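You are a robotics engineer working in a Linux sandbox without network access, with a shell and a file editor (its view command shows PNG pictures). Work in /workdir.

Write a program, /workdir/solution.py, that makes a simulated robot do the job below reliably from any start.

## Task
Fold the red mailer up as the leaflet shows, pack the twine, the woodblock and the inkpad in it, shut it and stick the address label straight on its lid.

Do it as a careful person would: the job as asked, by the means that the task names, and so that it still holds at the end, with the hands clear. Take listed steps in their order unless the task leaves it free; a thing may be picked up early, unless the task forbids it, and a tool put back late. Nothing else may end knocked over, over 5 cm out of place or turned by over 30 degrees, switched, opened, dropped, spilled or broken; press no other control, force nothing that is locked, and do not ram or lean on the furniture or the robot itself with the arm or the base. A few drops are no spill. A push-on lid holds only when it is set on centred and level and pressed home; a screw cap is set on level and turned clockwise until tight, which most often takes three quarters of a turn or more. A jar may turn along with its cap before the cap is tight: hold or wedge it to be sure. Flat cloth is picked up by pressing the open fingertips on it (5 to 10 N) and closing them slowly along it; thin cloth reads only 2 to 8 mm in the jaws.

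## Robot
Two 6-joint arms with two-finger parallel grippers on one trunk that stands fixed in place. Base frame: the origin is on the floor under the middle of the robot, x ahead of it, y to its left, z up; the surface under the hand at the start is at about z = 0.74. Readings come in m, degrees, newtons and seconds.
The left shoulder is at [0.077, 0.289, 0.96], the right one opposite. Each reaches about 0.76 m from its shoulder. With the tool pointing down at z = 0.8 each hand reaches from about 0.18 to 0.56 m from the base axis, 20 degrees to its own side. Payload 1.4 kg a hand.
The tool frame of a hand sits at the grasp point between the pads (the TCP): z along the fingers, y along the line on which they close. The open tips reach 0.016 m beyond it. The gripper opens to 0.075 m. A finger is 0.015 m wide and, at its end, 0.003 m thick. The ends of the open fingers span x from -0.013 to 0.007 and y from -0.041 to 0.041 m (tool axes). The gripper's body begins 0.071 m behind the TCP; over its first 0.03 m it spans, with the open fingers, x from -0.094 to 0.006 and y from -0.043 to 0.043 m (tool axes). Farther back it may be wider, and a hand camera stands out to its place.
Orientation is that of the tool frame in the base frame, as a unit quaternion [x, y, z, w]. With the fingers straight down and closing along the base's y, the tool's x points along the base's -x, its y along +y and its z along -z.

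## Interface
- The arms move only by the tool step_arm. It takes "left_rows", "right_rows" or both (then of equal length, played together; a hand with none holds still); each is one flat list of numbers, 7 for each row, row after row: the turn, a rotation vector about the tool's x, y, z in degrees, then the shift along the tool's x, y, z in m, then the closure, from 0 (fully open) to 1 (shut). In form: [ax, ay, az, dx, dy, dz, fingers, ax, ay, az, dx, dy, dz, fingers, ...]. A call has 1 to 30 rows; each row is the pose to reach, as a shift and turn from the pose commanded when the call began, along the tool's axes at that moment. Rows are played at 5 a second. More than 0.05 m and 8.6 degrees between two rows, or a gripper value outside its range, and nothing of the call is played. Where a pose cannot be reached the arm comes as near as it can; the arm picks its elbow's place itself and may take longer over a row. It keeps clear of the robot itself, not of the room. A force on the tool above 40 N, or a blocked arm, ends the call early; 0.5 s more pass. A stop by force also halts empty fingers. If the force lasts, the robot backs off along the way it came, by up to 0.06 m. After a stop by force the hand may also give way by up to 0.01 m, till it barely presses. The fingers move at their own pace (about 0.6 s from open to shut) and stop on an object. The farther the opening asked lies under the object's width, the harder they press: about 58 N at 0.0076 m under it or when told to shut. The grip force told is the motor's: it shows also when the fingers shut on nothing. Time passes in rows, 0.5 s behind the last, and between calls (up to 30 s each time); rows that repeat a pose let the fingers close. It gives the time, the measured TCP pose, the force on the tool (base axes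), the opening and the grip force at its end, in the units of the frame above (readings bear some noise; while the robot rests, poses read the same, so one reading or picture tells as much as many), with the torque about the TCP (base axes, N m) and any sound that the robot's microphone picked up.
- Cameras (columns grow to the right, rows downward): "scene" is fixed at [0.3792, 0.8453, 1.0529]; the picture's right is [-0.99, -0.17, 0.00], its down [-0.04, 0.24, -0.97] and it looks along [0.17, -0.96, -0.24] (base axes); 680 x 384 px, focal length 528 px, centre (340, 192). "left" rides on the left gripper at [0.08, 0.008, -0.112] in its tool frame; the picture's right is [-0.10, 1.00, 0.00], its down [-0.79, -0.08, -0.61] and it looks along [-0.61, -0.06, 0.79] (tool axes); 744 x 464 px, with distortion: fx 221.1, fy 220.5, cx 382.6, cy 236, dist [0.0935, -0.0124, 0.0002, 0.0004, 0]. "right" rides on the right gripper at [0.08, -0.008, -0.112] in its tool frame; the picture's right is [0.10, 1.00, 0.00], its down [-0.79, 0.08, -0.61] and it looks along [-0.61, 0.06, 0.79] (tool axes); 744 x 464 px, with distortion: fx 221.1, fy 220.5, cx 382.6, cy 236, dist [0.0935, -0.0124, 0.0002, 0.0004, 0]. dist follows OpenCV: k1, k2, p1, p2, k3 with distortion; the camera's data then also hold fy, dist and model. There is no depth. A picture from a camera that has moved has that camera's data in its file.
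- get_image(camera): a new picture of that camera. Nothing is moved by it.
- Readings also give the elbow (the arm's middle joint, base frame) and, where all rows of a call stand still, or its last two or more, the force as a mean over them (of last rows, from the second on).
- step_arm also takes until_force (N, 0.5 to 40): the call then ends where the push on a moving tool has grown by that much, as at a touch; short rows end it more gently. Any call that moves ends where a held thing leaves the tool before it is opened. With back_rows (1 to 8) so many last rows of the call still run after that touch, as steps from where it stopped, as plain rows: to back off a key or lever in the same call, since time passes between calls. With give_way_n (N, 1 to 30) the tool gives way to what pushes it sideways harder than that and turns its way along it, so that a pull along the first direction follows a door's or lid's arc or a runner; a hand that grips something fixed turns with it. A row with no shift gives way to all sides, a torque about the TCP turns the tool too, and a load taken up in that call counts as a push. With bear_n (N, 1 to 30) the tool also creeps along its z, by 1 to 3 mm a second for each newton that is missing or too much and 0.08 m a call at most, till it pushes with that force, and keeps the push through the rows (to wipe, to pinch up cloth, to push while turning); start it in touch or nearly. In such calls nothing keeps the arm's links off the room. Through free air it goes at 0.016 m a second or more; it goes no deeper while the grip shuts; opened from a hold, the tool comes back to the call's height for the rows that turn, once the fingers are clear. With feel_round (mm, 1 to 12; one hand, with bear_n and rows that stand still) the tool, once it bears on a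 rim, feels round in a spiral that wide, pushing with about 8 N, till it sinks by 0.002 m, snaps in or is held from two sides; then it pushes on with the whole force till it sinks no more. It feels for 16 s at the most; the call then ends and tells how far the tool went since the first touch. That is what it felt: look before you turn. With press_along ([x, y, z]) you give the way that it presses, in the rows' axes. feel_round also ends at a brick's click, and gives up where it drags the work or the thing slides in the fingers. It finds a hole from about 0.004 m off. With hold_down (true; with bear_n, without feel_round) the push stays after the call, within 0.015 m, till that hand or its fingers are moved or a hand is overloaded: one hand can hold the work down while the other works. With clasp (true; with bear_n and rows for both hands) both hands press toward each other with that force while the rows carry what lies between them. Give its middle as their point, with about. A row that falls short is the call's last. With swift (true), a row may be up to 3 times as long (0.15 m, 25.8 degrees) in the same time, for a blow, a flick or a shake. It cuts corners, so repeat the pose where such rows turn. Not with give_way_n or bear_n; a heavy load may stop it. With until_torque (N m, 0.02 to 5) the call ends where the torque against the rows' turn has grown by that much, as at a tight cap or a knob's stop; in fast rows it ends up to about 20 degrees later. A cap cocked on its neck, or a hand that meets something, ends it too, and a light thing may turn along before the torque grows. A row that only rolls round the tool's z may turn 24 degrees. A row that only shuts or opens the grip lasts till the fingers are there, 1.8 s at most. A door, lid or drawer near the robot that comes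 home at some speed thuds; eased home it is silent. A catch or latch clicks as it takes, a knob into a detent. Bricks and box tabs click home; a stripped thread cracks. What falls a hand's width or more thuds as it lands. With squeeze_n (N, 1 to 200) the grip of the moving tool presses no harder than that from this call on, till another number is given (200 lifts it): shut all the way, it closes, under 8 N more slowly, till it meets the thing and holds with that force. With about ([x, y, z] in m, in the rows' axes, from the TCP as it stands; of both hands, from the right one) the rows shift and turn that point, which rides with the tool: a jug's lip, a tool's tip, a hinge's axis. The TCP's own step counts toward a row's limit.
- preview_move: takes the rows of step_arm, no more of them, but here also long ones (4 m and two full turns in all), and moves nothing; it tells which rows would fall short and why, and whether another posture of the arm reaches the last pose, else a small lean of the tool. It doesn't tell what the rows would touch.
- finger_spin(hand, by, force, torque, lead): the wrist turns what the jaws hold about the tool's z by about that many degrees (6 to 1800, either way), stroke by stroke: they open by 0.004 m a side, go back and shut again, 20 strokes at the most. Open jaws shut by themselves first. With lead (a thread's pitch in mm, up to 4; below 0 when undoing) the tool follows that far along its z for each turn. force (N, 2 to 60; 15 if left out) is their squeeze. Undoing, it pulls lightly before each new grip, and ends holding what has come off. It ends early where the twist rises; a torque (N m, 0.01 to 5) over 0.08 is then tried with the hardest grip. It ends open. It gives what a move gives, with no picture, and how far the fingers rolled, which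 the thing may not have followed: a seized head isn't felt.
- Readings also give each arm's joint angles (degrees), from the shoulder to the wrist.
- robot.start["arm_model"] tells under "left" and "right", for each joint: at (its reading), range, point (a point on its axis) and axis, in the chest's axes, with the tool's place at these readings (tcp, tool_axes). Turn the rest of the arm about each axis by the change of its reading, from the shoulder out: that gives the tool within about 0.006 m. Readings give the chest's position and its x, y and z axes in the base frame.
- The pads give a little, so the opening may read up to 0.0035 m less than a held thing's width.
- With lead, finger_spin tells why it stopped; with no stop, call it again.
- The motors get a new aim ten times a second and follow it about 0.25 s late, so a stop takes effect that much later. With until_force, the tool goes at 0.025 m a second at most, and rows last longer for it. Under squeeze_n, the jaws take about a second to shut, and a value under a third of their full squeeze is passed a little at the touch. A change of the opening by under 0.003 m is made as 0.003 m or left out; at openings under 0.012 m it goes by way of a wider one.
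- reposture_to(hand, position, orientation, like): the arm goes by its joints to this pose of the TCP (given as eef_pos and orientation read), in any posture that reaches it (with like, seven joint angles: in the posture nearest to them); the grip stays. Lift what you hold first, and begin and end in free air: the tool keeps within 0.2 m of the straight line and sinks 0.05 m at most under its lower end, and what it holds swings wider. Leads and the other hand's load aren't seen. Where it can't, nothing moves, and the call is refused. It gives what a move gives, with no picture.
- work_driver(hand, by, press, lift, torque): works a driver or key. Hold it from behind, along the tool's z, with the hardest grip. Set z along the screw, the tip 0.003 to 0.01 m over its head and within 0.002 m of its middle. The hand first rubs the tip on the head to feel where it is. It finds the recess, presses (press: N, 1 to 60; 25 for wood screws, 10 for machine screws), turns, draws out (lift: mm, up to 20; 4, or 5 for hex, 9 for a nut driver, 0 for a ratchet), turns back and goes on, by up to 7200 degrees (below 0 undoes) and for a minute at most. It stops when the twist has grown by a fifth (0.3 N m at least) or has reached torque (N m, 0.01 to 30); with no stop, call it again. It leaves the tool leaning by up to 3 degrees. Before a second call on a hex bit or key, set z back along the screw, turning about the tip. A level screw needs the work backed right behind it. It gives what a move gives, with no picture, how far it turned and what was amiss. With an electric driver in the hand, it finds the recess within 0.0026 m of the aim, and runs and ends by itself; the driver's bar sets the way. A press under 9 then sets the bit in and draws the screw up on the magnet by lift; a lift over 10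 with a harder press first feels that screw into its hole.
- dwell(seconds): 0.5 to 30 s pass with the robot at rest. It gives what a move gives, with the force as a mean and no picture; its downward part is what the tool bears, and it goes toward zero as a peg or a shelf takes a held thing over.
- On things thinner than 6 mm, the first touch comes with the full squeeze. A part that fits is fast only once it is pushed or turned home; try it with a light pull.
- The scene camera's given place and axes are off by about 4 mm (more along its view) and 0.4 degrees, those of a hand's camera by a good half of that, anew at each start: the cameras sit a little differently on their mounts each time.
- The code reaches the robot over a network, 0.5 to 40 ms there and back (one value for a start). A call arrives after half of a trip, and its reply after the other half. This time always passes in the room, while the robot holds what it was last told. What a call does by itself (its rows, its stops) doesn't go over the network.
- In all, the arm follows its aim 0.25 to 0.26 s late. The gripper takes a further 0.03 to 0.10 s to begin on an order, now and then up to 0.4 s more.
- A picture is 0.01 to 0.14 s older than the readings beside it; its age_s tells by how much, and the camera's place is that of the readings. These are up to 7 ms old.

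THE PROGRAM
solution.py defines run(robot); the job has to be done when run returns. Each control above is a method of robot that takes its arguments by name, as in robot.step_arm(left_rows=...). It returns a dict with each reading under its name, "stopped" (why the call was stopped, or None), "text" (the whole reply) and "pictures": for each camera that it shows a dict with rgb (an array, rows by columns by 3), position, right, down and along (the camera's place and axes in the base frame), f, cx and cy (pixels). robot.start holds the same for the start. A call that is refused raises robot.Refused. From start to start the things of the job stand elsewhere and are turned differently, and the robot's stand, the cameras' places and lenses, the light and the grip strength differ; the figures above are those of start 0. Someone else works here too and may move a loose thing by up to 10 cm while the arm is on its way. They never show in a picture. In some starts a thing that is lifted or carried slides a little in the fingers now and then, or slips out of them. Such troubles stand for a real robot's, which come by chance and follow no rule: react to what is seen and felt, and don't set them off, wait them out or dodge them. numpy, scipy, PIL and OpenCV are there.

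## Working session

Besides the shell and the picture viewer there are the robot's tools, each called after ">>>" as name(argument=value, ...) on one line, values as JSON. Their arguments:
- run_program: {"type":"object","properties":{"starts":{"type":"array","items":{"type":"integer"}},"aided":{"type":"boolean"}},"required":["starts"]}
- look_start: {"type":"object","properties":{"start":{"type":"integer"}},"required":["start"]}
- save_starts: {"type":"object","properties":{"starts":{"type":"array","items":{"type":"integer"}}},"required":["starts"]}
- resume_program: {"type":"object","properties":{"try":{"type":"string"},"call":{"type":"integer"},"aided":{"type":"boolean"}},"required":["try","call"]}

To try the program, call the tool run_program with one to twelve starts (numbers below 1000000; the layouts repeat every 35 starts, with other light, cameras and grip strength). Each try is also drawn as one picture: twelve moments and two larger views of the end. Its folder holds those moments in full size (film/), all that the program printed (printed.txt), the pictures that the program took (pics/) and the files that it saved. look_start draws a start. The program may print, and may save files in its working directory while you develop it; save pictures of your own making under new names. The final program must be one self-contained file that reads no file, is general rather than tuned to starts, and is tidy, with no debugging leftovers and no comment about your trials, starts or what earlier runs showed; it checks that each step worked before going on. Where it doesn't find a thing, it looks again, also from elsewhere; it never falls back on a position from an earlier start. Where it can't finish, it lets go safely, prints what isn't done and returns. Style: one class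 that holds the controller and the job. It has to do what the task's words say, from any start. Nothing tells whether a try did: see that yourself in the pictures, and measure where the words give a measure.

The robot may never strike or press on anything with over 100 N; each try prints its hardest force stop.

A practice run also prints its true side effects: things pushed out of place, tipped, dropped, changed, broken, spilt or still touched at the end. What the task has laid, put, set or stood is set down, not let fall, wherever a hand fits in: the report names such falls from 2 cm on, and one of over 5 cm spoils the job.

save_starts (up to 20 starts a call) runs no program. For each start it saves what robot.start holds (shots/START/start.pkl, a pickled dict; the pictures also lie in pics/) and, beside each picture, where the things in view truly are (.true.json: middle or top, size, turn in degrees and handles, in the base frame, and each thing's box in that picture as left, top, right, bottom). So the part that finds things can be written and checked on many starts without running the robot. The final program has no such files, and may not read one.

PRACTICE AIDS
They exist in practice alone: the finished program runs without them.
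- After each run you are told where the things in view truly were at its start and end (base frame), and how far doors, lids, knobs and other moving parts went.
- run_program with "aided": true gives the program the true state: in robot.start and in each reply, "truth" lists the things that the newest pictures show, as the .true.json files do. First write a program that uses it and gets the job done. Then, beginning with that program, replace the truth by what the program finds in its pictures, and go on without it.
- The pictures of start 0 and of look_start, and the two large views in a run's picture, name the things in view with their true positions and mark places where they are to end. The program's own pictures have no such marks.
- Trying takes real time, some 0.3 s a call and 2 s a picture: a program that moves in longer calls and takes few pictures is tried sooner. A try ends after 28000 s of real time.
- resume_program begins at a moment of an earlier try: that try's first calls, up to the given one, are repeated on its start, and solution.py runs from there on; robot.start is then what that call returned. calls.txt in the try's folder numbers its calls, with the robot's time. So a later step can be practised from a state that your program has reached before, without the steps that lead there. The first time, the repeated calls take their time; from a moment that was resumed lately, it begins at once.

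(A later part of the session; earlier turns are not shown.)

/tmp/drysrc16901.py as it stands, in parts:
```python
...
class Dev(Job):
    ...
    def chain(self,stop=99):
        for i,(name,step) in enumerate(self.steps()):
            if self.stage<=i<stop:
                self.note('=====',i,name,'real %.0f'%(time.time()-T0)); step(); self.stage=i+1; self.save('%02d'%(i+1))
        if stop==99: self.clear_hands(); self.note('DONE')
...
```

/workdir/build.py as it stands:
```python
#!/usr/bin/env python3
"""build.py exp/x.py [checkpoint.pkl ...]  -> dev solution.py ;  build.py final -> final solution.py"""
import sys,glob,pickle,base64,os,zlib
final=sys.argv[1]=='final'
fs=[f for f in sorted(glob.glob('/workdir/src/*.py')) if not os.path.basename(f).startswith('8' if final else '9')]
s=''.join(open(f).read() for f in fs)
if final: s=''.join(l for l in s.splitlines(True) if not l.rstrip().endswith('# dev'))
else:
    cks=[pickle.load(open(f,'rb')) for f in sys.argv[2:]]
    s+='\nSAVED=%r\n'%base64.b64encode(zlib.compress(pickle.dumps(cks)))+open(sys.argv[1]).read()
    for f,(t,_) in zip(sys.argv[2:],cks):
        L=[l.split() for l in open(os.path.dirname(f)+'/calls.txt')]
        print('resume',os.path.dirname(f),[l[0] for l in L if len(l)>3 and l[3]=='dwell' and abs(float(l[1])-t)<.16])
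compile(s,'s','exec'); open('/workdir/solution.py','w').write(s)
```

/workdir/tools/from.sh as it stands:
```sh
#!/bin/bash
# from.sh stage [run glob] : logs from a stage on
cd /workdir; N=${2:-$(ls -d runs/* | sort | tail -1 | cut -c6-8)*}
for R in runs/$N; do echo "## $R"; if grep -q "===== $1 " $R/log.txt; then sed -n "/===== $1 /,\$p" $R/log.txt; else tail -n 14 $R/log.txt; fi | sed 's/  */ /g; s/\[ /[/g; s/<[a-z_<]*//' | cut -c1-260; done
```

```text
truly, parts that move: red mailer tuck flap turns from 90 (shut) to 0 (open) degrees: -0 at the start, -19.9 to 116 on the way, 88 at the end; red mailer front wall turns from 90 (shut) to 0 (open) degrees: 0 at the start, 0 to 154.3 on the way, 89.4 at the end; red mailer lid turns from 90 (shut) to 0 (open) degrees: -0 at the start, -40.8 to 91.5 on the way, 91.5 at the end; red mailer left lid wing turns from 90 (shut) to 0 (open) degrees: 0 at the start, 0 to 172 on the way, 103.2 at the end; red mailer right front ear turns from 90 (shut) to 0 (open) degrees: -0 at the start, -49.2 to 164.1 on the way, 89.5 at the end; red mailer right outer wall turns from 90 (shut) to 0 (open) degrees: -0 at the start, -0.8 to 90.5 on the way, 89.5 at the end; red mailer back wall turns from 90 (shut) to 0 (open) degrees: -0 at the start, -0.1 to 155.1 on the way, 90.9 at the end; red mailer left front ear turns from 90 (shut) to 0 (open) degrees: -0 at the start, -49.2 to 167.7 on the way, 89.5 at the end

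start 325: the program ran to its end; ended at 802 s after 490 calls; force stops 0; side effects: none; picture: runs/097_start325/film.png
truly, at the start (base frame, m): red mailer middle [0.481, -0.071, 0.741], turned -125.0 degrees; twine middle [0.458, 0.276, 0.749], turned -7.0 degrees; red mailer inside top [0.484, -0.073, 0.743], turned -125.0 degrees; woodblock middle [0.43, 0.137, 0.749], turned -48.0 degrees; inkpad middle [0.558, 0.201, 0.749], turned 75.0 degrees; address label middle [0.396, -0.315, 0.815], turned -127.0 degrees; red mailer right front ear middle [0.349, -0.113, 0.741], turned to -0.0 degrees (shut 90.0, open 0.0); red mailer front wall middle [0.411, -0.022, 0.741], turned to 0.0 degrees (shut 90.0, open 0.0); red mailer right outer wall middle [0.414, -0.167, 0.741], turned to -0.0 degrees (shut 90.0, open 0.0); red mailer right wall top middle [0.395, -0.194, 0.741], turned to 0.0 degrees (shut 90.0, open 0.0); red mailer right inner wall middle [0.377, -0.22, 0.741], turned to 0.0 degrees (shut 90.0, open 0.0); red mailer right back ear middle [0.487, -0.209, 0.741], turned to 0.0 degrees (shut 90.0, open 0.0); red mailer left front ear middle [0.475, 0.067, 0.741], turned to -0.0 degrees (shut 90.0, open 0.0); red mailer back wall middle [0.551, -0.12, 0.741], turned to -0.0 degrees (shut 90.0, open 0.0); label feeder middle [0.43, -0.341, 0.777], turned -127.0 degrees; red mailer left outer wall middle [0.548, 0.025, 0.741], turned to -0.0 degrees (shut 90.0, open 0.0)
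truly, at the end (base frame, m): address label middle [0.425, -0.042, 0.799], turned -95.0 degrees; label feeder middle [0.43, -0.341, 0.777], turned -127.0 degrees; red mailer right wall top middle [0.42, -0.11, 0.8], turned to 86.1 degrees (shut 90.0, open 0.0); red mailer right outer wall middle [0.419, -0.113, 0.771], turned to 89.5 degrees (shut 90.0, open 0.0); red mailer right inner wall middle [0.42, -0.106, 0.771], turned to 93.2 degrees (shut 90.0, open 0.0); red mailer right lid wing middle [0.421, -0.097, 0.776], turned to 101.9 degrees (shut 90.0, open 0.0); red mailer left wall top middle [0.434, 0.06, 0.8], turned to 84.5 degrees (shut 90.0, open 0.0); red mailer left outer wall middle [0.434, 0.064, 0.771], turned to 89.5 degrees (shut 90.0, open 0.0); red mailer left inner wall middle [0.434, 0.056, 0.772], turned to 94.8 degrees (shut 90.0, open 0.0); red mailer left lid wing middle [0.434, 0.047, 0.776], turned to 103.3 degrees (shut 90.0, open 0.0); red mailer lid middle [0.427, -0.025, 0.797], turned to 91.5 degrees (shut 90.0, open 0.0); red mailer front wall middle [0.37, -0.02, 0.77], turned to 89.4 degrees (shut 90.0, open 0.0); red mailer tuck flap middle [0.373, -0.02, 0.769], turned to 88.1 degrees (shut 90.0, open 0.0); red mailer back wall middle [0.483, -0.029, 0.771], turned to 90.9 degrees (shut 90.0, open 0.0); folded red t-shirt middle [0.495, -0.595, 0.771], turned -89.0 degrees; folded red t-shirt middle [0.505, -0.591, 0.75], turned -91.0 degrees
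truly, parts that move: red mailer right front ear turns from 90 (shut) to 0 (open) degrees: -0 at the start, -54.5 to 160.5 on the way, 89.5 at the end; red mailer front wall turns from 90 (shut) to 0 (open) degrees: 0 at the start, 0 to 155.9 on the way, 89.4 at the end; red mailer right outer wall turns from 90 (shut) to 0 (open) degrees: -0 at the start, -0 to 90.5 on the way, 89.5 at the end; red mailer right wall top turns from 90 (shut) to 0 (open) degrees: 0 at the start, 0 to 99.5 on the way, 86.1 at the end; red mailer right inner wall turns from 90 (shut) to 0 (open) degrees: 0 at the start, 0 to 110.3 on the way, 93.2 at the end; red mailer right back ear turns from 90 (shut) to 0 (open) degrees: 0 at the start, -48.9 to 163.7 on the way, 89.5 at the end; red mailer left front ear turns from 90 (shut) to 0 (open) degrees: -0 at the start, -54.5 to 163.7 on the way, 89.5 at the end; red mailer back wall turns from 90 (shut) to 0 (open) degrees: -0 at the start, -0.1 to 153.9 on the way, 90.9 at the end

start 331: the program ran to its end; ended at 830 s after 509 calls; force stops 0; side effects: none; picture: runs/097_start331/film.png
truly, at the start (base frame, m): red mailer middle [0.421, -0.114, 0.741], turned -118.0 degrees; twine middle [0.291, 0.216, 0.749], turned 23.0 degrees; red mailer inside top [0.425, -0.116, 0.743], turned -118.0 degrees; woodblock middle [0.367, 0.164, 0.749], turned -63.0 degrees; inkpad middle [0.473, 0.184, 0.749], turned -129.0 degrees; address label middle [0.555, -0.447, 0.815], turned -78.0 degrees; red mailer left front ear middle [0.398, 0.022, 0.741], turned to -0.0 degrees (shut 90.0, open 0.0); red mailer front wall middle [0.346, -0.074, 0.741], turned to 0.0 degrees (shut 90.0, open 0.0); red mailer right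 front ear middle [0.295, -0.172, 0.741], turned to -0.0 degrees (shut 90.0, open 0.0); red mailer left outer wall middle [0.476, -0.01, 0.741], turned to -0.0 degrees (shut 90.0, open 0.0); red mailer left wall top middle [0.491, 0.018, 0.741], turned to 0.0 degrees (shut 90.0, open 0.0); red mailer left inner wall middle [0.506, 0.046, 0.741], turned to 0.0 degrees (shut 90.0, open 0.0); red mailer right outer wall middle [0.366, -0.218, 0.741], turned to -0.0 degrees (shut 90.0, open 0.0); red mailer right wall top middle [0.351, -0.247, 0.741], turned to 0.0 degrees (shut 90.0, open 0.0); red mailer right inner wall middle [0.336, -0.275, 0.741], turned to 0.0 degrees (shut 90.0, open 0.0); red mailer right back ear middle [0.444, -0.251, 0.741], turned to 0.0 degrees (shut 90.0, open 0.0)
truly, at the end (base frame, m): red mailer middle [0.432, -0.017, 0.741], turned -55.0 degrees; address label middle [0.445, -0.031, 0.799], turned -54.0 degrees; red mailer left wall top middle [0.383, 0.052, 0.8], turned to 89.1 degrees (shut 90.0, open 0.0); red mailer left outer wall middle [0.381, 0.055, 0.771], turned to 89.5 degrees (shut 90.0, open 0.0); red mailer right wall top middle [0.481, -0.087, 0.799], turned to 93.8 degrees (shut 90.0, open 0.0); red mailer left inner wall middle [0.386, 0.049, 0.771], turned to 90.2 degrees (shut 90.0, open 0.0); red mailer left lid wing middle [0.391, 0.042, 0.776], turned to 103.2 degrees (shut 90.0, open 0.0); red mailer front wall middle [0.386, -0.05, 0.77], turned to 89.4 degrees (shut 90.0, open 0.0); red mailer tuck flap middle [0.388, -0.048, 0.769], turned to 88.0 degrees (shut 90.0, open 0.0); red mailer right outer wall middle [0.483, -0.09, 0.771], turned to 89.5 degrees (shut 90.0, open 0.0); red mailer right inner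 wall middle [0.479, -0.084, 0.771], turned to 85.5 degrees (shut 90.0, open 0.0); red mailer right lid wing middle [0.474, -0.077, 0.776], turned to 102.0 degrees (shut 90.0, open 0.0); label feeder middle [0.597, -0.438, 0.777], turned -78.0 degrees; red mailer lid middle [0.433, -0.017, 0.797], turned to 91.5 degrees (shut 90.0, open 0.0); red mailer back wall middle [0.478, 0.015, 0.771], turned to 90.9 degrees (shut 90.0, open 0.0); folded red t-shirt middle [0.445, -0.695, 0.771], turned -89.0 degrees
truly, parts that move: red mailer left front ear turns from 90 (shut) to 0 (open) degrees: -0 at the start, -50.4 to 165.6 on the way, 89.5 at the end; red mailer front wall turns from 90 (shut) to 0 (open) degrees: 0 at the start, 0 to 154.5 on the way, 89.4 at the end; red mailer right front ear turns from 90 (shut) to 0 (open) degrees: -0 at the start, -50.4 to 166.7 on the way, 89.5 at the end; red mailer left outer wall turns from 90 (shut) to 0 (open) degrees: -0 at the start, -0 to 90.5 on the way, 89.5 at the end; red mailer left wall top turns from 90 (shut) to 0 (open) degrees: 0 at the start, 0 to 98.9 on the way, 89.1 at the end; red mailer left inner wall turns from 90 (shut) to 0 (open) degrees: 0 at the start, 0 to 106.2 on the way, 90.2 at the end; red mailer right outer wall turns from 90 (shut) to 0 (open) degrees: -0 at the start, -0 to 90.5 on the way, 89.5 at the end; red mailer right wall top turns from 90 (shut) to 0 (open) degrees: 0 at the start, -0.1 to 99 on the way, 93.8 at the end

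start 337: the program ran to its end; ended at 806 s after 487 calls; force stops 0; side effects: none; picture: runs/097_start337/film.png
truly, at the start (base frame, m): red mailer middle [0.468, -0.117, 0.741], turned -4.0 degrees; twine middle [0.611, 0.224, 0.749], turned 1.0 degrees; red mailer inside top [0.468, -0.113, 0.743], turned -4.0 degrees; woodblock middle [0.327, 0.157, 0.749], turned -15.0 degrees; inkpad middle [0.365, 0.245, 0.749], turned 68.0 degrees; address label middle [0.458, -0.44, 0.815], turned -90.0 degrees; red mailer left front ear middle [0.353, -0.194, 0.741], turned to -0.0 degrees (shut 90.0, open 0.0); red mailer left outer wall middle [0.351, -0.11, 0.741], turned to -0.0 degrees (shut 90.0, open 0.0); red mailer left wall top middle [0.318, -0.108, 0.741], turned to 0.0 degrees (shut 90.0, open 0.0); red mailer left lid wing middle [0.381, 0.059, 0.741], turned to 0.0 degrees (shut 90.0, open 0.0); red mailer left inner wall middle [0.287, -0.106, 0.741], turned to 0.0 degrees (shut 90.0, open 0.0); red mailer front wall middle [0.463, -0.202, 0.741], turned to 0.0 degrees (shut 90.0, open 0.0); red mailer left back ear middle [0.364, -0.026, 0.741], turned to 0.0 degrees (shut 90.0, open 0.0); red mailer lid middle [0.479, 0.052, 0.741], turned to -0.0 degrees (shut 90.0, open 0.0); red mailer tuck flap middle [0.484, 0.132, 0.741], turned to -0.0 degrees (shut 90.0, open 0.0); red mailer back wall middle [0.473, -0.031, 0.741], turned to -0.0 degrees (shut 90.0, open 0.0)
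truly, at the end (base frame, m): red mailer middle [0.428, -0.031, 0.741], turned -55.0 degrees; address label middle [0.436, -0.05, 0.799], turned -56.0 degrees; label feeder middle [0.501, -0.44, 0.777], turned -90.0 degrees; red mailer right wall top middle [0.476, -0.102, 0.799], turned to 93.6 degrees (shut 90.0, open 0.0); red mailer left wall top middle [0.379, 0.039, 0.799], turned to 92.3 degrees (shut 90.0, open 0.0); red mailer front wall middle [0.381, -0.064, 0.77], turned to 89.4 degrees (shut 90.0, open 0.0); red mailer tuck flap middle [0.384, -0.062, 0.769], turned to 88.0 degrees (shut 90.0, open 0.0); red mailer right outer wall middle [0.478, -0.104, 0.771], turned to 89.5 degrees (shut 90.0, open 0.0); red mailer right lid wing middle [0.47, -0.091, 0.776], turned to 102.0 degrees (shut 90.0, open 0.0); red mailer right inner wall middle [0.474, -0.098, 0.771], turned to 85.7 degrees (shut 90.0, open 0.0); red mailer left outer wall middle [0.378, 0.041, 0.771], turned to 89.5 degrees (shut 90.0, open 0.0); red mailer left inner wall middle [0.382, 0.036, 0.771], turned to 87.0 degrees (shut 90.0, open 0.0); red mailer left lid wing middle [0.387, 0.028, 0.776], turned to 103.2 degrees (shut 90.0, open 0.0); red mailer lid middle [0.428, -0.031, 0.797], turned to 91.5 degrees (shut 90.0, open 0.0); red mailer back wall middle [0.474, 0.0, 0.771], turned to 90.9 degrees (shut 90.0, open 0.0); folded red t-shirt middle [0.445, -0.695, 0.771], turned -89.0 degrees
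truly, parts that move: red mailer left front ear turns from 90 (shut) to 0 (open) degrees: -0 at the start, -44.7 to 160.2 on the way, 89.5 at the end; red mailer left outer wall turns from 90 (shut) to 0 (open) degrees: -0 at the start, -0 to 90.5 on the way, 89.5 at the end; red mailer left wall top turns from 90 (shut) to 0 (open) degrees: 0 at the start, 0 to 98.9 on the way, 92.3 at the end; red mailer left lid wing turns from 90 (shut) to 0 (open) degrees: 0 at the start, 0 to 172 on the way, 103.2 at the end; red mailer left inner wall turns from 90 (shut) to 0 (open) degrees: 0 at the start, 0 to 111.4 on the way, 87 at the end; red mailer front wall turns from 90 (shut) to 0 (open) degrees: 0 at the start, 0 to 153 on the way, 89.4 at the end; red mailer left back ear turns from 90 (shut) to 0 (open) degrees: 0 at the start, -18.1 to 172 on the way, 89.5 at the end; red mailer lid turns from 90 (shut) to 0 (open) degrees: -0 at the start, -35.9 to 91.5 on the way, 91.5 at the end

start 343: the program ran to its end; ended at 848 s after 519 calls; force stops 0; side effects: none; picture: runs/097_start343/film.png
truly, at the start (base frame, m): red mailer middle [0.441, -0.16, 0.741], turned -82.0 degrees; twine middle [0.634, 0.035, 0.749], turned 131.0 degrees; red mailer inside top [0.445, -0.159, 0.743], turned -82.0 degrees; woodblock middle [0.477, 0.134, 0.749], turned 166.0 degrees; inkpad middle [0.361, 0.178, 0.749], turned -108.0 degrees; address label middle [0.54, -0.388, 0.815], turned -119.0 degrees; red mailer right front ear middle [0.374, -0.28, 0.741], turned to -0.0 degrees (shut 90.0, open 0.0); red mailer right inner wall middle [0.468, -0.339, 0.741], turned to 0.0 degrees (shut 90.0, open 0.0); red mailer right wall top middle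 [0.463, -0.308, 0.741], turned to 0.0 degrees (shut 90.0, open 0.0); red mailer right outer wall middle [0.458, -0.276, 0.741], turned to -0.0 degrees (shut 90.0, open 0.0); label feeder middle [0.578, -0.41, 0.777], turned -119.0 degrees; red mailer front wall middle [0.357, -0.172, 0.741], turned to 0.0 degrees (shut 90.0, open 0.0); folded red t-shirt middle [0.495, -0.745, 0.771], turned -89.0 degrees; folded red t-shirt middle [0.505, -0.741, 0.75], turned -91.0 degrees
truly, at the end (base frame, m): red mailer middle [0.44, -0.009, 0.741], turned -75.0 degrees; address label middle [0.447, -0.029, 0.799], turned -76.0 degrees; red mailer left wall top middle [0.418, 0.074, 0.799], turned to 92.3 degrees (shut 90.0, open 0.0); red mailer right wall top middle [0.461, -0.091, 0.8], turned to 86.2 degrees (shut 90.0, open 0.0); red mailer left outer wall middle [0.417, 0.077, 0.771], turned to 89.5 degrees (shut 90.0, open 0.0); red mailer right outer wall middle [0.462, -0.094, 0.771], turned to 89.5 degrees (shut 90.0, open 0.0); red mailer left inner wall middle [0.419, 0.07, 0.771], turned to 87.0 degrees (shut 90.0, open 0.0); red mailer right inner wall middle [0.46, -0.087, 0.771], turned to 93.1 degrees (shut 90.0, open 0.0); red mailer left lid wing middle [0.422, 0.061, 0.776], turned to 103.0 degrees (shut 90.0, open 0.0); label feeder middle [0.578, -0.41, 0.777], turned -119.0 degrees; red mailer front wall middle [0.385, -0.023, 0.77], turned to 89.4 degrees (shut 90.0, open 0.0); red mailer tuck flap middle [0.388, -0.022, 0.769], turned to 88.0 degrees (shut 90.0, open 0.0); red mailer lid middle [0.44, -0.009, 0.797], turned to 91.5 degrees (shut 90.0, open 0.0); red mailer back wall middle [0.494, 0.006, 0.771], turned to 90.9 degrees (shut 90.0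, open 0.0)
truly, parts that move: red mailer right front ear turns from 90 (shut) to 0 (open) degrees: -0 at the start, -52.5 to 164 on the way, 89.5 at the end; red mailer right inner wall turns from 90 (shut) to 0 (open) degrees: 0 at the start, 0 to 104.4 on the way, 93.1 at the end; red mailer right wall top turns from 90 (shut) to 0 (open) degrees: 0 at the start, 0 to 99.2 on the way, 86.2 at the end; red mailer right outer wall turns from 90 (shut) to 0 (open) degrees: -0 at the start, -0 to 90.4 on the way, 89.5 at the end; red mailer front wall turns from 90 (shut) to 0 (open) degrees: 0 at the start, 0 to 155.3 on the way, 89.4 at the end; red mailer left inner wall turns from 90 (shut) to 0 (open) degrees: 0 at the start, 0 to 110.1 on the way, 87 at the end; red mailer left wall top turns from 90 (shut) to 0 (open) degrees: 0 at the start, 0 to 99.1 on the way, 92.3 at the end; red mailer right back ear turns from 90 (shut) to 0 (open) degrees: 0 at the start, -47.3 to 158.2 on the way, 89.5 at the end

start 349: the program ran to its end; ended at 837 s after 501 calls; force stops 0; side effects: none; picture: runs/097_start349/film.png
truly, at the start (base frame, m): red mailer middle [0.516, -0.219, 0.741], turned -36.0 degrees; twine middle [0.466, 0.079, 0.749], turned -114.0 degrees; red mailer inside top [0.518, -0.216, 0.743], turned -36.0 degrees; woodblock middle [0.345, 0.054, 0.749], turned 92.0 degrees; inkpad middle [0.404, 0.145, 0.749], turned -178.0 degrees; address label middle [0.316, -0.516, 0.815], turned -77.0 degrees; red mailer left front ear middle [0.377, -0.223, 0.741], turned to -0.0 degrees (shut 90.0, open 0.0); red mailer left inner wall middle [0.368, -0.113, 0.741], turned to 0.0 degrees (shut 90.0, open 0.0); red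 mailer front wall middle [0.466, -0.288, 0.741], turned to 0.0 degrees (shut 90.0, open 0.0); red mailer left wall top middle [0.394, -0.131, 0.741], turned to 0.0 degrees (shut 90.0, open 0.0); label feeder middle [0.358, -0.506, 0.777], turned -77.0 degrees; red mailer left outer wall middle [0.42, -0.15, 0.741], turned to -0.0 degrees (shut 90.0, open 0.0); red mailer left back ear middle [0.476, -0.086, 0.741], turned to 0.0 degrees (shut 90.0, open 0.0); red mailer right front ear middle [0.555, -0.351, 0.741], turned to -0.0 degrees (shut 90.0, open 0.0); red mailer left lid wing middle [0.535, -0.023, 0.741], turned to 0.0 degrees (shut 90.0, open 0.0); red mailer right outer wall middle [0.611, -0.288, 0.741], turned to -0.0 degrees (shut 90.0, open 0.0)
truly, at the end (base frame, m): address label middle [0.438, -0.022, 0.799], turned -86.0 degrees; label feeder middle [0.358, -0.506, 0.777], turned -77.0 degrees; red mailer left wall top middle [0.434, 0.084, 0.799], turned to 92.9 degrees (shut 90.0, open 0.0); red mailer right wall top middle [0.449, -0.085, 0.799], turned to 92.3 degrees (shut 90.0, open 0.0); red mailer left outer wall middle [0.434, 0.088, 0.771], turned to 89.5 degrees (shut 90.0, open 0.0); red mailer right outer wall middle [0.449, -0.089, 0.771], turned to 89.5 degrees (shut 90.0, open 0.0); red mailer left inner wall middle [0.434, 0.08, 0.771], turned to 86.4 degrees (shut 90.0, open 0.0); red mailer left lid wing middle [0.436, 0.071, 0.776], turned to 103.2 degrees (shut 90.0, open 0.0); red mailer right inner wall middle [0.449, -0.082, 0.771], turned to 87.0 degrees (shut 90.0, open 0.0); red mailer right lid wing middle [0.449, -0.073, 0.776], turned to 102.1 degrees (shut 90.0, open 0.0); red mailer front wall middle [0.385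, -0.006, 0.77], turned to 89.4 degrees (shut 90.0, open 0.0); red mailer tuck flap middle [0.388, -0.005, 0.769], turned to 88.0 degrees (shut 90.0, open 0.0); red mailer lid middle [0.442, -0.001, 0.797], turned to 91.5 degrees (shut 90.0, open 0.0); red mailer back wall middle [0.497, 0.004, 0.771], turned to 90.9 degrees (shut 90.0, open 0.0)
truly, parts that move: red mailer left front ear turns from 90 (shut) to 0 (open) degrees: -0 at the start, -47.9 to 172 on the way, 89.5 at the end; red mailer left inner wall turns from 90 (shut) to 0 (open) degrees: 0 at the start, 0 to 106.4 on the way, 86.4 at the end; red mailer front wall turns from 90 (shut) to 0 (open) degrees: 0 at the start, 0 to 154 on the way, 89.4 at the end; red mailer left wall top turns from 90 (shut) to 0 (open) degrees: 0 at the start, 0 to 99 on the way, 92.9 at the end; red mailer left outer wall turns from 90 (shut) to 0 (open) degrees: -0 at the start, -0 to 90.6 on the way, 89.5 at the end; red mailer left back ear turns from 90 (shut) to 0 (open) degrees: 0 at the start, -17.1 to 172 on the way, 89.5 at the end; red mailer right front ear turns from 90 (shut) to 0 (open) degrees: -0 at the start, -47.9 to 167.6 on the way, 89.6 at the end; red mailer left lid wing turns from 90 (shut) to 0 (open) degrees: 0 at the start, 0 to 172 on the way, 103.2 at the end

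start 352: the program ran to its end; ended at 657 s after 390 calls; force stops 0; side effects: none; picture: runs/097_start352/film.png
truly, at the start (base frame, m): red mailer middle [0.356, -0.052, 0.741], turned -87.0 degrees; twine middle [0.532, 0.299, 0.749], turned 71.0 degrees; red mailer inside top [0.36, -0.052, 0.743], turned -87.0 degrees; woodblock middle [0.648, 0.156, 0.749], turned -138.0 degrees; inkpad middle [0.417, 0.219, 0.749], turned -46.0 degrees; address label middle [0.485, -0.29, 0.815], turned -107.0 degrees; red mailer front wall middle [0.271, -0.056, 0.741], turned to 0.0 degrees (shut 90.0, open 0.0); red mailer right front ear middle [0.278, -0.166, 0.741], turned to -0.0 degrees (shut 90.0, open 0.0); red mailer right outer wall middle [0.362, -0.169, 0.741], turned to -0.0 degrees (shut 90.0, open 0.0); red mailer right wall top middle [0.364, -0.202, 0.741], turned to 0.0 degrees (shut 90.0, open 0.0); red mailer back wall middle [0.442, -0.048, 0.741], turned to -0.0 degrees (shut 90.0, open 0.0); red mailer right back ear middle [0.446, -0.157, 0.741], turned to 0.0 degrees (shut 90.0, open 0.0); red mailer right inner wall middle [0.365, -0.233, 0.741], turned to 0.0 degrees (shut 90.0, open 0.0); red mailer left inner wall middle [0.347, 0.13, 0.741], turned to 0.0 degrees (shut 90.0, open 0.0); red mailer left front ear middle [0.267, 0.054, 0.741], turned to -0.0 degrees (shut 90.0, open 0.0); red mailer left outer wall middle [0.351, 0.066, 0.741], turned to -0.0 degrees (shut 90.0, open 0.0)
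truly, at the end (base frame, m): red mailer middle [0.42, -0.002, 0.741], turned -100.0 degrees; twine middle [0.44, -0.025, 0.752], turned 100.0 degrees; woodblock middle [0.678, 0.193, 0.758], turned -127.0 degrees; address label middle [0.485, -0.29, 0.815], turned -107.0 degrees; label feeder middle [0.526, -0.302, 0.777], turned -107.0 degrees; red mailer right lid wing middle [0.478, -0.112, 0.852], turned to -0.2 degrees (shut 90.0, open 0.0); red mailer right wall top middle [0.405, -0.086, 0.8], turned to 81.8 degrees (shut 90.0, open 0.0); red mailer left wall top middle [0.435, 0.082, 0.8], turned to 85.5 degrees (shut 90.0, open 0.0); red mailer right outer wall middle [0.404, -0.089, 0.771], turned to 89.6 degrees (shut 90.0, open 0.0); red mailer right front ear middle [0.374, -0.08, 0.769], turned to 89.5 degrees (shut 90.0, open 0.0); red mailer right inner wall middle [0.405, -0.082, 0.772], turned to 97.4 degrees (shut 90.0, open 0.0); red mailer right back ear middle [0.436, -0.092, 0.77], turned to 89.5 degrees (shut 90.0, open 0.0); red mailer left outer wall middle [0.435, 0.085, 0.771], turned to 89.5 degrees (shut 90.0, open 0.0); red mailer left lid wing middle [0.512, 0.081, 0.852], turned to 0.3 degrees (shut 90.0, open 0.0); red mailer left inner wall middle [0.434, 0.078, 0.772], turned to 93.8 degrees (shut 90.0, open 0.0); red mailer left back ear middle [0.466, 0.076, 0.77], turned to 89.5 degrees (shut 90.0, open 0.0)
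truly, parts that move: red mailer front wall turns from 90 (shut) to 0 (open) degrees: 0 at the start, 0 to 156.9 on the way, 89.7 at the end; red mailer right front ear turns from 90 (shut) to 0 (open) degrees: -0 at the start, -57.8 to 161.1 on the way, 89.5 at the end; red mailer right outer wall turns from 90 (shut) to 0 (open) degrees: -0 at the start, -0 to 90.4 on the way, 89.6 at the end; red mailer right wall top turns from 90 (shut) to 0 (open) degrees: 0 at the start, 0 to 99.3 on the way, 81.8 at the end; red mailer back wall turns from 90 (shut) to 0 (open) degrees: -0 at the start, -0.1 to 154.3 on the way, 89.1 at the end; red mailer right back ear turns from 90 (shut) to 0 (open) degrees: 0 at the start, -50.3 to 163.1 on the way, 89.5 at the end; red mailer right inner wall turns from 90 (shut) to 0 (open) degrees: 0 at the start, 0 to 110.3 on the way, 97.4 at the end; red mailer left inner wall turns from 90 (shut) to 0 (open) degrees: 0 at the start, 0 to 111.2 on the way, 93.8 at the end
Stopped, as the woodblock is not to be seen. Not done: pack the woodblock, pack the inkpad, fold the wings, shut the lid, stick the label on.

start 361: the program ran to its end; ended at 821 s after 497 calls; force stops 0; side effects: none; picture: runs/097_start361/film.png
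truly, at the start (base frame, m): red mailer middle [0.478, -0.038, 0.741], turned -52.0 degrees; twine middle [0.271, 0.212, 0.749], turned -70.0 degrees; red mailer inside top [0.481, -0.035, 0.743], turned -52.0 degrees; woodblock middle [0.447, 0.232, 0.749], turned -10.0 degrees; inkpad middle [0.253, 0.021, 0.749], turned 88.0 degrees; address label middle [0.5, -0.398, 0.815], turned -128.0 degrees; red mailer left inner wall middle [0.365, 0.105, 0.741], turned to 0.0 degrees (shut 90.0, open 0.0); red mailer front wall middle [0.411, -0.09, 0.741], turned to 0.0 degrees (shut 90.0, open 0.0); red mailer left wall top middle [0.385, 0.08, 0.741], turned to 0.0 degrees (shut 90.0, open 0.0); red mailer left front ear middle [0.344, -0.004, 0.741], turned to -0.0 degrees (shut 90.0, open 0.0); red mailer left outer wall middle [0.405, 0.055, 0.741], turned to -0.0 degrees (shut 90.0, open 0.0); red mailer right front ear middle [0.479, -0.176, 0.741], turned to -0.0 degrees (shut 90.0, open 0.0); red mailer left back ear middle [0.476, 0.101, 0.741], turned to 0.0 degrees (shut 90.0, open 0.0); red mailer right outer wall middle [0.55, -0.13, 0.741], turned to -0.0 degrees (shut 90.0, open 0.0); red mailer left lid wing middle [0.551, 0.145, 0.741], turned to 0.0 degrees (shut 90.0, open 0.0); red mailer right wall top middle [0.57, -0.155, 0.741], turned to 0.0 degrees (shut 90.0, open 0.0)
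truly, at the end (base frame, m): red mailer middle [0.439, -0.033, 0.741], turned -54.0 degrees; address label middle [0.443, -0.047, 0.799], turned -54.0 degrees; label feeder middle [0.534, -0.425, 0.777], turned -128.0 degrees; red mailer right wall top middle [0.489, -0.102, 0.799], turned to 93.0 degrees (shut 90.0, open 0.0); red mailer front wall middle [0.393, -0.067, 0.77], turned to 89.4 degrees (shut 90.0, open 0.0); red mailer tuck flap middle [0.396, -0.065, 0.769], turned to 88.0 degrees (shut 90.0, open 0.0); red mailer left wall top middle [0.389, 0.036, 0.8], turned to 85.5 degrees (shut 90.0, open 0.0); red mailer right outer wall middle [0.491, -0.104, 0.771], turned to 89.5 degrees (shut 90.0, open 0.0); red mailer right lid wing middle [0.482, -0.091, 0.776], turned to 102.0 degrees (shut 90.0, open 0.0); red mailer right inner wall middle [0.487, -0.099, 0.771], turned to 86.3 degrees (shut 90.0, open 0.0); red mailer left outer wall middle [0.387, 0.038, 0.771], turned to 89.5 degrees (shut 90.0, open 0.0); red mailer left inner wall middle [0.391, 0.033, 0.772], turned to 93.8 degrees (shut 90.0, open 0.0); red mailer lid middle [0.44, -0.033, 0.797], turned to 91.5 degrees (shut 90.0, open 0.0); red mailer left lid wing middle [0.397, 0.026, 0.776], turned to 103.2 degrees (shut 90.0, open 0.0); red mailer back wall middle [0.484, 0.0, 0.771], turned to 90.9 degrees (shut 90.0, open 0.0); folded red t-shirt middle [0.395, -0.695, 0.771], turned -89.0 degrees
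truly, parts that move: red mailer left inner wall turns from 90 (shut) to 0 (open) degrees: 0 at the start, 0 to 104.5 on the way, 93.8 at the end; red mailer front wall turns from 90 (shut) to 0 (open) degrees: 0 at the start, 0 to 153.5 on the way, 89.4 at the end; red mailer left wall top turns from 90 (shut) to 0 (open) degrees: 0 at the start, 0 to 99.1 on the way, 85.5 at the end; red mailer left front ear turns from 90 (shut) to 0 (open) degrees: -0 at the start, -46.8 to 167 on the way, 89.5 at the end; red mailer left outer wall turns from 90 (shut) to 0 (open) degrees: -0 at the start, -0 to 90.5 on the way, 89.5 at the end; red mailer right front ear turns from 90 (shut) to 0 (open) degrees: -0 at the start, -46.8 to 170.3 on the way, 89.6 at the end; red mailer left back ear turns from 90 (shut) to 0 (open) degrees: 0 at the start, -41.6 to 172 on the way, 89.9 at the end; red mailer right outer wall turns from 90 (shut) to 0 (open) degrees: -0 at the start, -0 to 90.5 on the way, 89.5 at the end
```

```bash
cd /workdir && cp solution.py bak/final_097.py && cat > exp/to9.py <<'E'
def experiment(j):
    j.chain(9)
E
python3 build.py exp/to9.py; grep -H "drag" runs/0[6-9]*/log.txt | sed 's/runs.//; s/.log.txt//' | cut -c1-140 | grep -v "grip" | head -60
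```

```text
062_start7:[525] dragged: front 90   |l [-195 148 1] F[2 6 2] g0.0/39
066_start19:[501] drag woodblock 0.018
066_start19:[518] drag woodblock 0.010
066_start2:[505] drag woodblock 0.020
066_start20:[112] drag woodblock 0.032
066_start26:[464] drag twine 0.020
066_start26:[481] drag twine 0.020
066_start26:[496] drag twine 0.019
066_start26:[512] drag twine 0.021
066_start26:[528] drag twine 0.021
066_start26:[544] drag twine 0.022
066_start26:[560] drag twine 0.022
066_start9:[480] drag twine 0.017
066_start9:[497] drag twine 0.017
068_start15:[114] drag woodblock 0.024
068_start15:[128] drag woodblock 0.072
068_start8:[509] drag inkpad 0.060
068_start8:[524] drag inkpad 0.056
068_start8:[541] drag inkpad 0.052
068_start8:[557] drag inkpad 0.053
068_start8:[574] drag inkpad 0.050
068_start8:[589] drag inkpad 0.041
068_start8:[606] drag inkpad 0.036
068_start9:[508] drag woodblock 0.026
073_start19:[504] drag woodblock 0 0.016
073_start19:[521] drag woodblock 0 0.028
073_start26:[136] drag twine 0 0.018
073_start26:[153] drag twine 0 0.019
078_start8:[587] drag inkpad 0 0.033
082_start37:[94] drag woodblock 0 0.023
082_start55:[110] drag woodblock 0 0.017
083_start54:[507] drag woodblock 0 0.020
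085_start107:[535] drag woodblock 0 0.023
085_start107:[558] drag woodblock 0 0.026
085_start107:[576] drag woodblock 0 0.025
085_start107:[591] drag woodblock 0 0.024
085_start107:[607] drag woodblock 0 0.031
085_start113:[563] drag inkpad 0 0.033
085_start114:[526] drag woodblock 0 0.023
085_start120:[93] drag woodblock 0 0.022
085_start120:[109] drag woodblock 0 0.031
086_start114:[536] drag woodblock 0 0.020
086_start131:[151] drag twine 0 0.019
087_start114:[537] drag woodblock 0 0.020
087_start114:   BUMP[548] [-20 -7 0] False drag<set_aside<bring_n
087_start114:   BUMP[549] [-7 -7 0] False drag<set_aside<bring_n
090_start114:[575] drag woodblock 0 0.028
090_start160:[125] drag woodblock 0 0.028
090_start166:[148] drag twine 0 0.019
090_start166:[168] drag twine 0 0.022
```

>>> run_program(starts=[352], aided=true)

```text
start 352: the program ran to its end; ended at 635 s after 374 calls; force stops 0; side effects: none; picture: runs/098_start352/film.png
truly, at the start (base frame, m): red mailer middle [0.356, -0.052, 0.741], turned -87.0 degrees; twine middle [0.532, 0.299, 0.749], turned 71.0 degrees; red mailer inside top [0.36, -0.052, 0.743], turned -87.0 degrees; woodblock middle [0.648, 0.156, 0.749], turned -138.0 degrees; inkpad middle [0.417, 0.219, 0.749], turned -46.0 degrees; address label middle [0.485, -0.29, 0.815], turned -107.0 degrees; red mailer front wall middle [0.271, -0.056, 0.741], turned to 0.0 degrees (shut 90.0, open 0.0); red mailer right front ear middle [0.278, -0.166, 0.741], turned to -0.0 degrees (shut 90.0, open 0.0); red mailer right outer wall middle [0.362, -0.169, 0.741], turned to -0.0 degrees (shut 90.0, open 0.0); red mailer right wall top middle [0.364, -0.202, 0.741], turned to 0.0 degrees (shut 90.0, open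 0.0); red mailer back wall middle [0.442, -0.048, 0.741], turned to -0.0 degrees (shut 90.0, open 0.0); red mailer right back ear middle [0.446, -0.157, 0.741], turned to 0.0 degrees (shut 90.0, open 0.0); red mailer right inner wall middle [0.365, -0.233, 0.741], turned to 0.0 degrees (shut 90.0, open 0.0); red mailer left inner wall middle [0.347, 0.13, 0.741], turned to 0.0 degrees (shut 90.0, open 0.0); red mailer left front ear middle [0.267, 0.054, 0.741], turned to -0.0 degrees (shut 90.0, open 0.0); red mailer left outer wall middle [0.351, 0.066, 0.741], turned to -0.0 degrees (shut 90.0, open 0.0)
truly, at the end (base frame, m): red mailer middle [0.421, -0.002, 0.741], turned -100.0 degrees; twine middle [0.442, -0.025, 0.752], turned 100.0 degrees; woodblock middle [0.629, 0.124, 0.749], turned 33.0 degrees; inkpad middle [0.598, 0.24, 0.749], turned -90.0 degrees; address label middle [0.485, -0.29, 0.815], turned -107.0 degrees; red mailer left lid wing middle [0.511, 0.082, 0.853], turned to 0.3 degrees (shut 90.0, open 0.0); red mailer left back ear middle [0.467, 0.077, 0.77], turned to 89.5 degrees (shut 90.0, open 0.0); red mailer left wall top middle [0.436, 0.082, 0.8], turned to 87.4 degrees (shut 90.0, open 0.0); red mailer left outer wall middle [0.436, 0.085, 0.771], turned to 89.5 degrees (shut 90.0, open 0.0); red mailer left inner wall middle [0.435, 0.078, 0.771], turned to 91.9 degrees (shut 90.0, open 0.0); red mailer tuck flap middle [0.516, -0.018, 0.929], turned to 1.2 degrees (shut 90.0, open 0.0); red mailer lid middle [0.493, -0.014, 0.852], turned to -16.4 degrees (shut 90.0, open 0.0); red mailer back wall middle [0.477, -0.012, 0.771], turned to 89.2 degrees (shut 90.0, open 0.0); label feeder middle [0.526, -0.302, 0.777], turned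 -107.0 degrees; red mailer right lid wing middle [0.477, -0.111, 0.853], turned to -0.3 degrees (shut 90.0, open 0.0); red mailer right wall top middle [0.406, -0.086, 0.8], turned to 81.8 degrees (shut 90.0, open 0.0)
truly, parts that move: red mailer front wall turns from 90 (shut) to 0 (open) degrees: 0 at the start, 0 to 157.6 on the way, 89.7 at the end; red mailer right front ear turns from 90 (shut) to 0 (open) degrees: -0 at the start, -60.2 to 165.7 on the way, 89.5 at the end; red mailer right outer wall turns from 90 (shut) to 0 (open) degrees: -0 at the start, -0 to 90.5 on the way, 89.6 at the end; red mailer right wall top turns from 90 (shut) to 0 (open) degrees: 0 at the start, 0 to 99 on the way, 81.8 at the end; red mailer back wall turns from 90 (shut) to 0 (open) degrees: -0 at the start, -0.1 to 153.5 on the way, 89.2 at the end; red mailer right back ear turns from 90 (shut) to 0 (open) degrees: 0 at the start, -47.7 to 162.6 on the way, 89.5 at the end; red mailer right inner wall turns from 90 (shut) to 0 (open) degrees: 0 at the start, 0 to 112 on the way, 97.4 at the end; red mailer left inner wall turns from 90 (shut) to 0 (open) degrees: 0 at the start, 0 to 111.8 on the way, 91.9 at the end
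```

```bash
cd /workdir && bash tools/from.sh 8 098_start352 | cut -c1-200; bash tools/from.sh 8 085_start107 | awk '/===== 9/{exit} {print}' | cut -c1-200
```

```text
## runs/098_start352
[527] ===== 8 pack the woodblock real 1070
[532] seen woodblock 0.95 [648 159] err [-1 3] 0 z749 tilt0
[532] pack woodblock ease -0.011 0 52
[537] seen woodblock 0.95 [649 159] err [1 3] -1 z749 tilt0
[537] aside woodblock [525 185 0] room 0.070 ease -0.010 0 52 -30
[537] drag woodblock 0 0.028
[546] seen woodblock 0.87 [651 155] err [3 -1] 1 z749 tilt0
[550] drag grip: |l [-181 204 17] F[0 -2 1] g20.2/0
[550] tip [3 -12 18] [32 -65 -69] [95 18 26]
[558] seen woodblock 0.92 [670 158] err [3 1] 0 z749 tilt0
[560] seen woodblock 0.93 [668 159] err [1 2] 1 z749 tilt0
[560] aside woodblock [525 185 0] room 0.070 ease -0.033 0 52 -30
[560] drag woodblock 0 0.022
[569] seen woodblock 0.89 [670 159] err [3 2] 0 z749 tilt0
[573] drag grip: |l [-186 222 20] F[-1 3 4] g20.2/0
[573] tip [3 -14 22] [31 -73 -61] [95 18 26]
[581] seen woodblock 0.55 [632 124] err [3 0] 3 z749 tilt180
[584] seen woodblock 0.55 [634 124] err [5 0] -87 z749 tilt180
[590] seen woodblock 0.81 [445 -26] err [-184 -150] -3 z749 tilt180
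[590] seen woodblock 0.52 [534 95] err [-95 -29] -3 z749 tilt180
[594] seen woodblock 0.25 [504 161] err [-125 37] -8 z749 tilt180
[598] seen woodblock 0.14 [291 373] err [-338 249] 57 z749 tilt180
[601] seen woodblock 0.39 [195 208] err [-434 83] 89 z749 tilt180
[601] seen woodblock 0.22 [171 128] err [-458 4] -33 z749 tilt180
[601] seen woodblock 0.48 [441 -26] err [-188 -150] 16 z749 tilt180
[607] seen woodblock 0.55 [626 126] err [-3 2] 1 z749 tilt180
[609] seen woodblock 0.54 [633 122] err [4 -2] -87 z749 tilt180
[615] seen woodblock 0.55 [423 45] err [-206 -79] 48 z749 tilt180
[620] seen woodblock 0.76 [446 -22] err [-183 -146] 19 z749 tilt180
[620] seen woodblock 0.33 [456 105] err [-173 -19] -46 z749 tilt180
[629] seen woodblock 0.51 [624 121] err [-5 -3] 69 z749 tilt180
[634] seen woodblock 0.54 [631 121] err [2 -3] 87 z749 tilt180
[634] EXC Trouble('the woodblock is not to be seen') ['bring_near: self.set_aside(name, np.maximum(np.abs(beside[..., 0]) - 0.1', 'set_aside: self.locate(name)', 'locate: raise Trouble(f"the {name} is
[634] END real 1242: back 89 lid -16 Lbe 90 Louter 90 Ltop 87 Linner 92 Router 90 Rtop 82 
 rel twi [19 25 12] -160 t0 woo [-160 183 9] 133 t180 ink [-269 132 9] 10 t0 add [273 113 75] -7 t0
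## runs/085_start107
[526] ===== 8 pack the woodblock real 951
[532] seen woodblock 0.95 [650 157] err [2 1] -1 z749 tilt0
[532] pack woodblock ease -0.005 0 52
[535] seen woodblock 0.95 [651 156] err [3 0] -1 z749 tilt0
[535] aside woodblock [520 170] room 0.055 ease -0.004 0 52 -60
[535] drag woodblock 0 0.023
[543] seen woodblock 0.87 [654 156] err [6 -0] 1 z749 tilt0
[546] drag grip: |l [-189 205 15] F[-0 1 1] g20.4/0
[546] tip [2 -4 17] [29 -21 -93] [-95 -18 -26]
[556] seen woodblock 0.94 [676 151] err [4 -2] -1 z749 tilt0
[558] seen woodblock 0.93 [676 151] err [4 -2] -1 z749 tilt0
[558] aside woodblock [520 170] room 0.055 ease -0.108 0 52 -60
[558] drag woodblock 0 0.026
[564] seen woodblock 0.67 [676 152] err [4 -1] -1 z749 tilt0
[568] drag grip: |l [-189 235 16] F[0 -1 2] g21.2/4
[568] tip [9 -6 17] [52 -32 -79] [76 59 26]
[574] seen woodblock 0.93 [694 145] err [4 -3] 2 z749 tilt0
[576] seen woodblock 0.94 [692 145] err [2 -3] 1 z749 tilt0
[576] aside woodblock [520 170] room 0.055 ease -0.043 0 52 -60
[576] drag woodblock 0 0.025
[582] seen woodblock 0.56 [695 147] err [5 -1] 1 z749 tilt0
[585] drag grip: |l [-189 251 5] F[0 1 -0] g60.0/50
[585] tip [7 -4 6] [62 -30 -72] [44 90 0]
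[591] seen woodblock 0.93 [619 167] err [2 -1] 0 z749 tilt0
[591] aside woodblock [520 170] room 0.055 ease -0.015 0 34 -90
[591] drag woodblock 0 0.024
[598] seen woodblock 0.69 [620 164] err [3 -4] 0 z749 tilt0
[602] drag grip: |l [-192 172 14] F[0 1 3] g20.4/2
[602] tip [4 -4 16] [17 -38 -91] [95 -18 26]
[607] seen woodblock 0.94 [561 177] err [4 -2] 0 z749 tilt0
[607] aside woodblock [520 175] room 0.057 ease -0.009 180 6 30
[607] drag woodblock 0 0.031
[615] seen woodblock 0.55 [560 175] err [3 -4] 0 z749 tilt0
[619] drag grip: |l [-199 109 5] F[-0 -3 -0] g36.0/51
[619] tip [3 2 7] [30 17 -94] [-50 87 0]
[625] seen woodblock 0.94 [487 202] err [2 -1] 1 z749 tilt0
[625] aside woodblock [485 200] room 0.078 ease 0.025 0 20 0
[628] seen woodblock 0.73 [487 202] err [2 -1] 0 z749 tilt0
[632] gripped: |l [-211 31 5] F[0 -1 1] g35.0/51
[633] lifted: |l [-212 29 36] F[0 0 -2] g35.0/51
[641] down: |l [-209 29 3] F[-0 -2 10] g35.0/51
[644] seen woodblock 0.85 [486 199] err [3 -3] 0 z749 tilt0
[644] pack woodblock ease 0.033 0 34
[647] seen woodblock 0.68 [483 199] err [-0 -3] -1 z749 tilt0
[651] gripped: |l [-210 29 5] F[-0 -2 1] g35.2/52
[652] lifted: |l [-211 27 37] F[-0 -0 -2] g35.2/51
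[660] down: |box [422 -3 -99 0] |l [-28 -1 7] F[-1 -4 5] g35.2/51
[664] seen woodblock 0.85 [429 26] err [3 -2] 2 z752 tilt0
[664] pack woodblock ease -0.006 0 34
```

```bash
cd /workdir; grep -H "seen" runs/0[6-9]*/log.txt | grep -E "tilt([1-9][0-9]+)" | awk -F: '{print $1}' | uniq -c; echo; grep -H -A1 "lost:" runs/0[7-9]*/log.txt runs/068*/log.txt | sed 's/runs.//; s/.log.txt//' | grep -v "^--" | cut -c1-130 | head -50; echo; grep -h -A1 "drag grip" runs/0[7-9]*/log.txt | grep -v "^--" | sed 's/.*|[lr] .* g/g/' | paste - - | cut -c1-120
```

```text
      2 runs/060_start1/log.txt
      2 runs/060_start5/log.txt
     16 runs/098_start352/log.txt

073_start19:[564] lost:    |l [-210 -187 37] F[0 0 -1] g25.0/0
073_start19-[568]  seen woodblock 0.83 [241 258] err [-4 -2] -1 z749 tilt0
073_start23:[74] lost:    |l [-16 -273 53] F[-0 0 1] g75.1/0
073_start23-[78]  seen twine 0.78 [336 129] err [1 -2] 0 z749 tilt0
082_start41:[552] lost:    |l [-324 -186 38] F[-1 1 -2] g36.0/0
082_start41-[556]  seen woodblock 0.85 [336 350] err [-11 -1] 0 z749 tilt0
082_start45:[117] lost:    |l [-267 -92 53] F[-2 7 -1] g59.9/0
082_start45-[121]  seen inkpad 0.84 [464 218] err [0 10] 8 z749 tilt0
082_start46:[131] lost:    |l [-315 13 38] F[1 0 -2] g35.9/0
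082_start46-[135]  seen twine 0.85 [316 225] err [-4 0] 0 z749 tilt0
082_start55:[546] lost: back 89 |box [407 -14 -105 0]  |l [-189 -175 52] F[-0 3 -2] g75.1/0
082_start55-[551]  seen twine 0.84 [326 154] err [4 -2] 0 z749 tilt0
082_start60:[76] lost:    |l [-221 -133 37] F[-1 4 -1] g46.8/0
082_start60-[80]  seen twine 0.86 [378 251] err [0 -2] 0 z749 tilt0
082_start60:[601] lost:    |l [-352 -37 37] F[-0 -0 -2] g22.9/0
082_start60-[605]  seen inkpad 0.96 [432 327] err [0 -0] 1 z749 tilt0
083_start54:[462] lost: back 89 |box [420 0 -105 0]  |l [-316 40 54] F[-0 1 1] g75.0/0
083_start54-[468]  seen twine 0.88 [474 288] err [2 -3] 0 z749 tilt0
085_start118:[132] lost:    |l [-227 162 51] F[-0 -9 -0] g74.9/0
085_start118-[135]  seen twine 0.83 [532 -26] err [-6 -2] 0 z749 tilt0
086_start121:[83] lost:    |l [-221 -177 37] F[-1 -1 -2] g36.2/0
086_start121-[87]  seen woodblock 0.89 [364 163] err [-0 0] 0 z749 tilt0
086_start131:[99] lost:    |l [-176 112 53] F[1 2 1] g60.1/0
086_start131-[103]  seen inkpad 0.95 [460 288] err [-1 1] -1 z749 tilt0
090_start143:[80] lost:    |l [-327 24 53] F[1 3 -1] g62.1/0
090_start143-[84]  seen woodblock 0.79 [319 246] err [1 -5] 0 z749 tilt0
090_start147:[459] lost: Rtop 79 |box [441 12 -100 0]  |l [-121 251 55] F[-1 -10 1] g75.0/0
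090_start147-[463]  seen twine 0.90 [684 36] err [-0 3] 0 z749 tilt0
090_start151:[608] lost:    |l [-340 131 53] F[1 -7 1] g60.1/0
090_start151-[612]  seen inkpad 0.95 [554 238] err [-2 3] 0 z749 tilt0

g20.7/5	[513]    tip [-4 2 16] [-36 -4 -93] [59 76 -26]
g36.4/53	[529]    tip [-2 2 7] [-18 18 -97] [71 71 0]
g20.2/2	[145]    tip [-5 -3 18] [-35 9 -93] [-48 84 26]
g19.8/2	[161]    tip [-6 -3 17] [-35 9 -93] [-48 84 26]
g44.7/51	[596]    tip [7 -3 4] [80 -23 -56] [28 96 0]
g35.0/51	[103]    tip [8 3 7] [61 33 -72] [-47 88 0]
g35.4/55	[118]    tip [-0 -1 7] [5 -7 -100] [85 53 0]
g20.3/4	[515]    tip [-3 2 16] [-36 -3 -93] [61 75 -26]
g20.4/0	[546]    tip [2 -4 17] [29 -21 -93] [-95 -18 -26]
g21.2/4	[568]    tip [9 -6 17] [52 -32 -79] [76 59 26]
g60.0/50	[585]    tip [7 -4 6] [62 -30 -72] [44 90 0]
g20.4/2	[602]    tip [4 -4 16] [17 -38 -91] [95 -18 26]
g36.0/51	[619]    tip [3 2 7] [30 17 -94] [-50 87 0]
g45.2/51	[571]    tip [10 -3 8] [80 -23 -56] [28 96 0]
g60.0/59	[536]    tip [4 -9 7] [21 -75 -63] [96 28 0]
g21.3/6	[101]    tip [-6 4 17] [-36 4 -93] [74 62 -26]
g35.1/58	[117]    tip [-1 2 5] [-18 19 -97] [72 69 0]
g54.0/59	[546]    tip [3 -6 7] [30 -49 -82] [86 52 0]
g20.3/4	[161]    tip [-6 -2 18] [-35 9 -93] [-48 84 26]
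g55.1/58	[548]    tip [3 -6 7] [30 -49 -82] [86 52 0]
g60.0/59	[587]    tip [2 -7 7] [19 -67 -72] [96 28 0]
g35.5/55	[137]    tip [0 -0 6] [3 -8 -100] [96 29 0]
g20.3/2	[160]    tip [-6 -3 17] [-35 9 -93] [-48 84 26]
g20.0/2	[180]    tip [-5 -2 17] [-35 9 -93] [-48 84 26]
g20.2/0	[550]    tip [3 -12 18] [32 -65 -69] [95 18 26]
g20.2/0	[573]    tip [3 -14 22] [31 -73 -61] [95 18 26]
```

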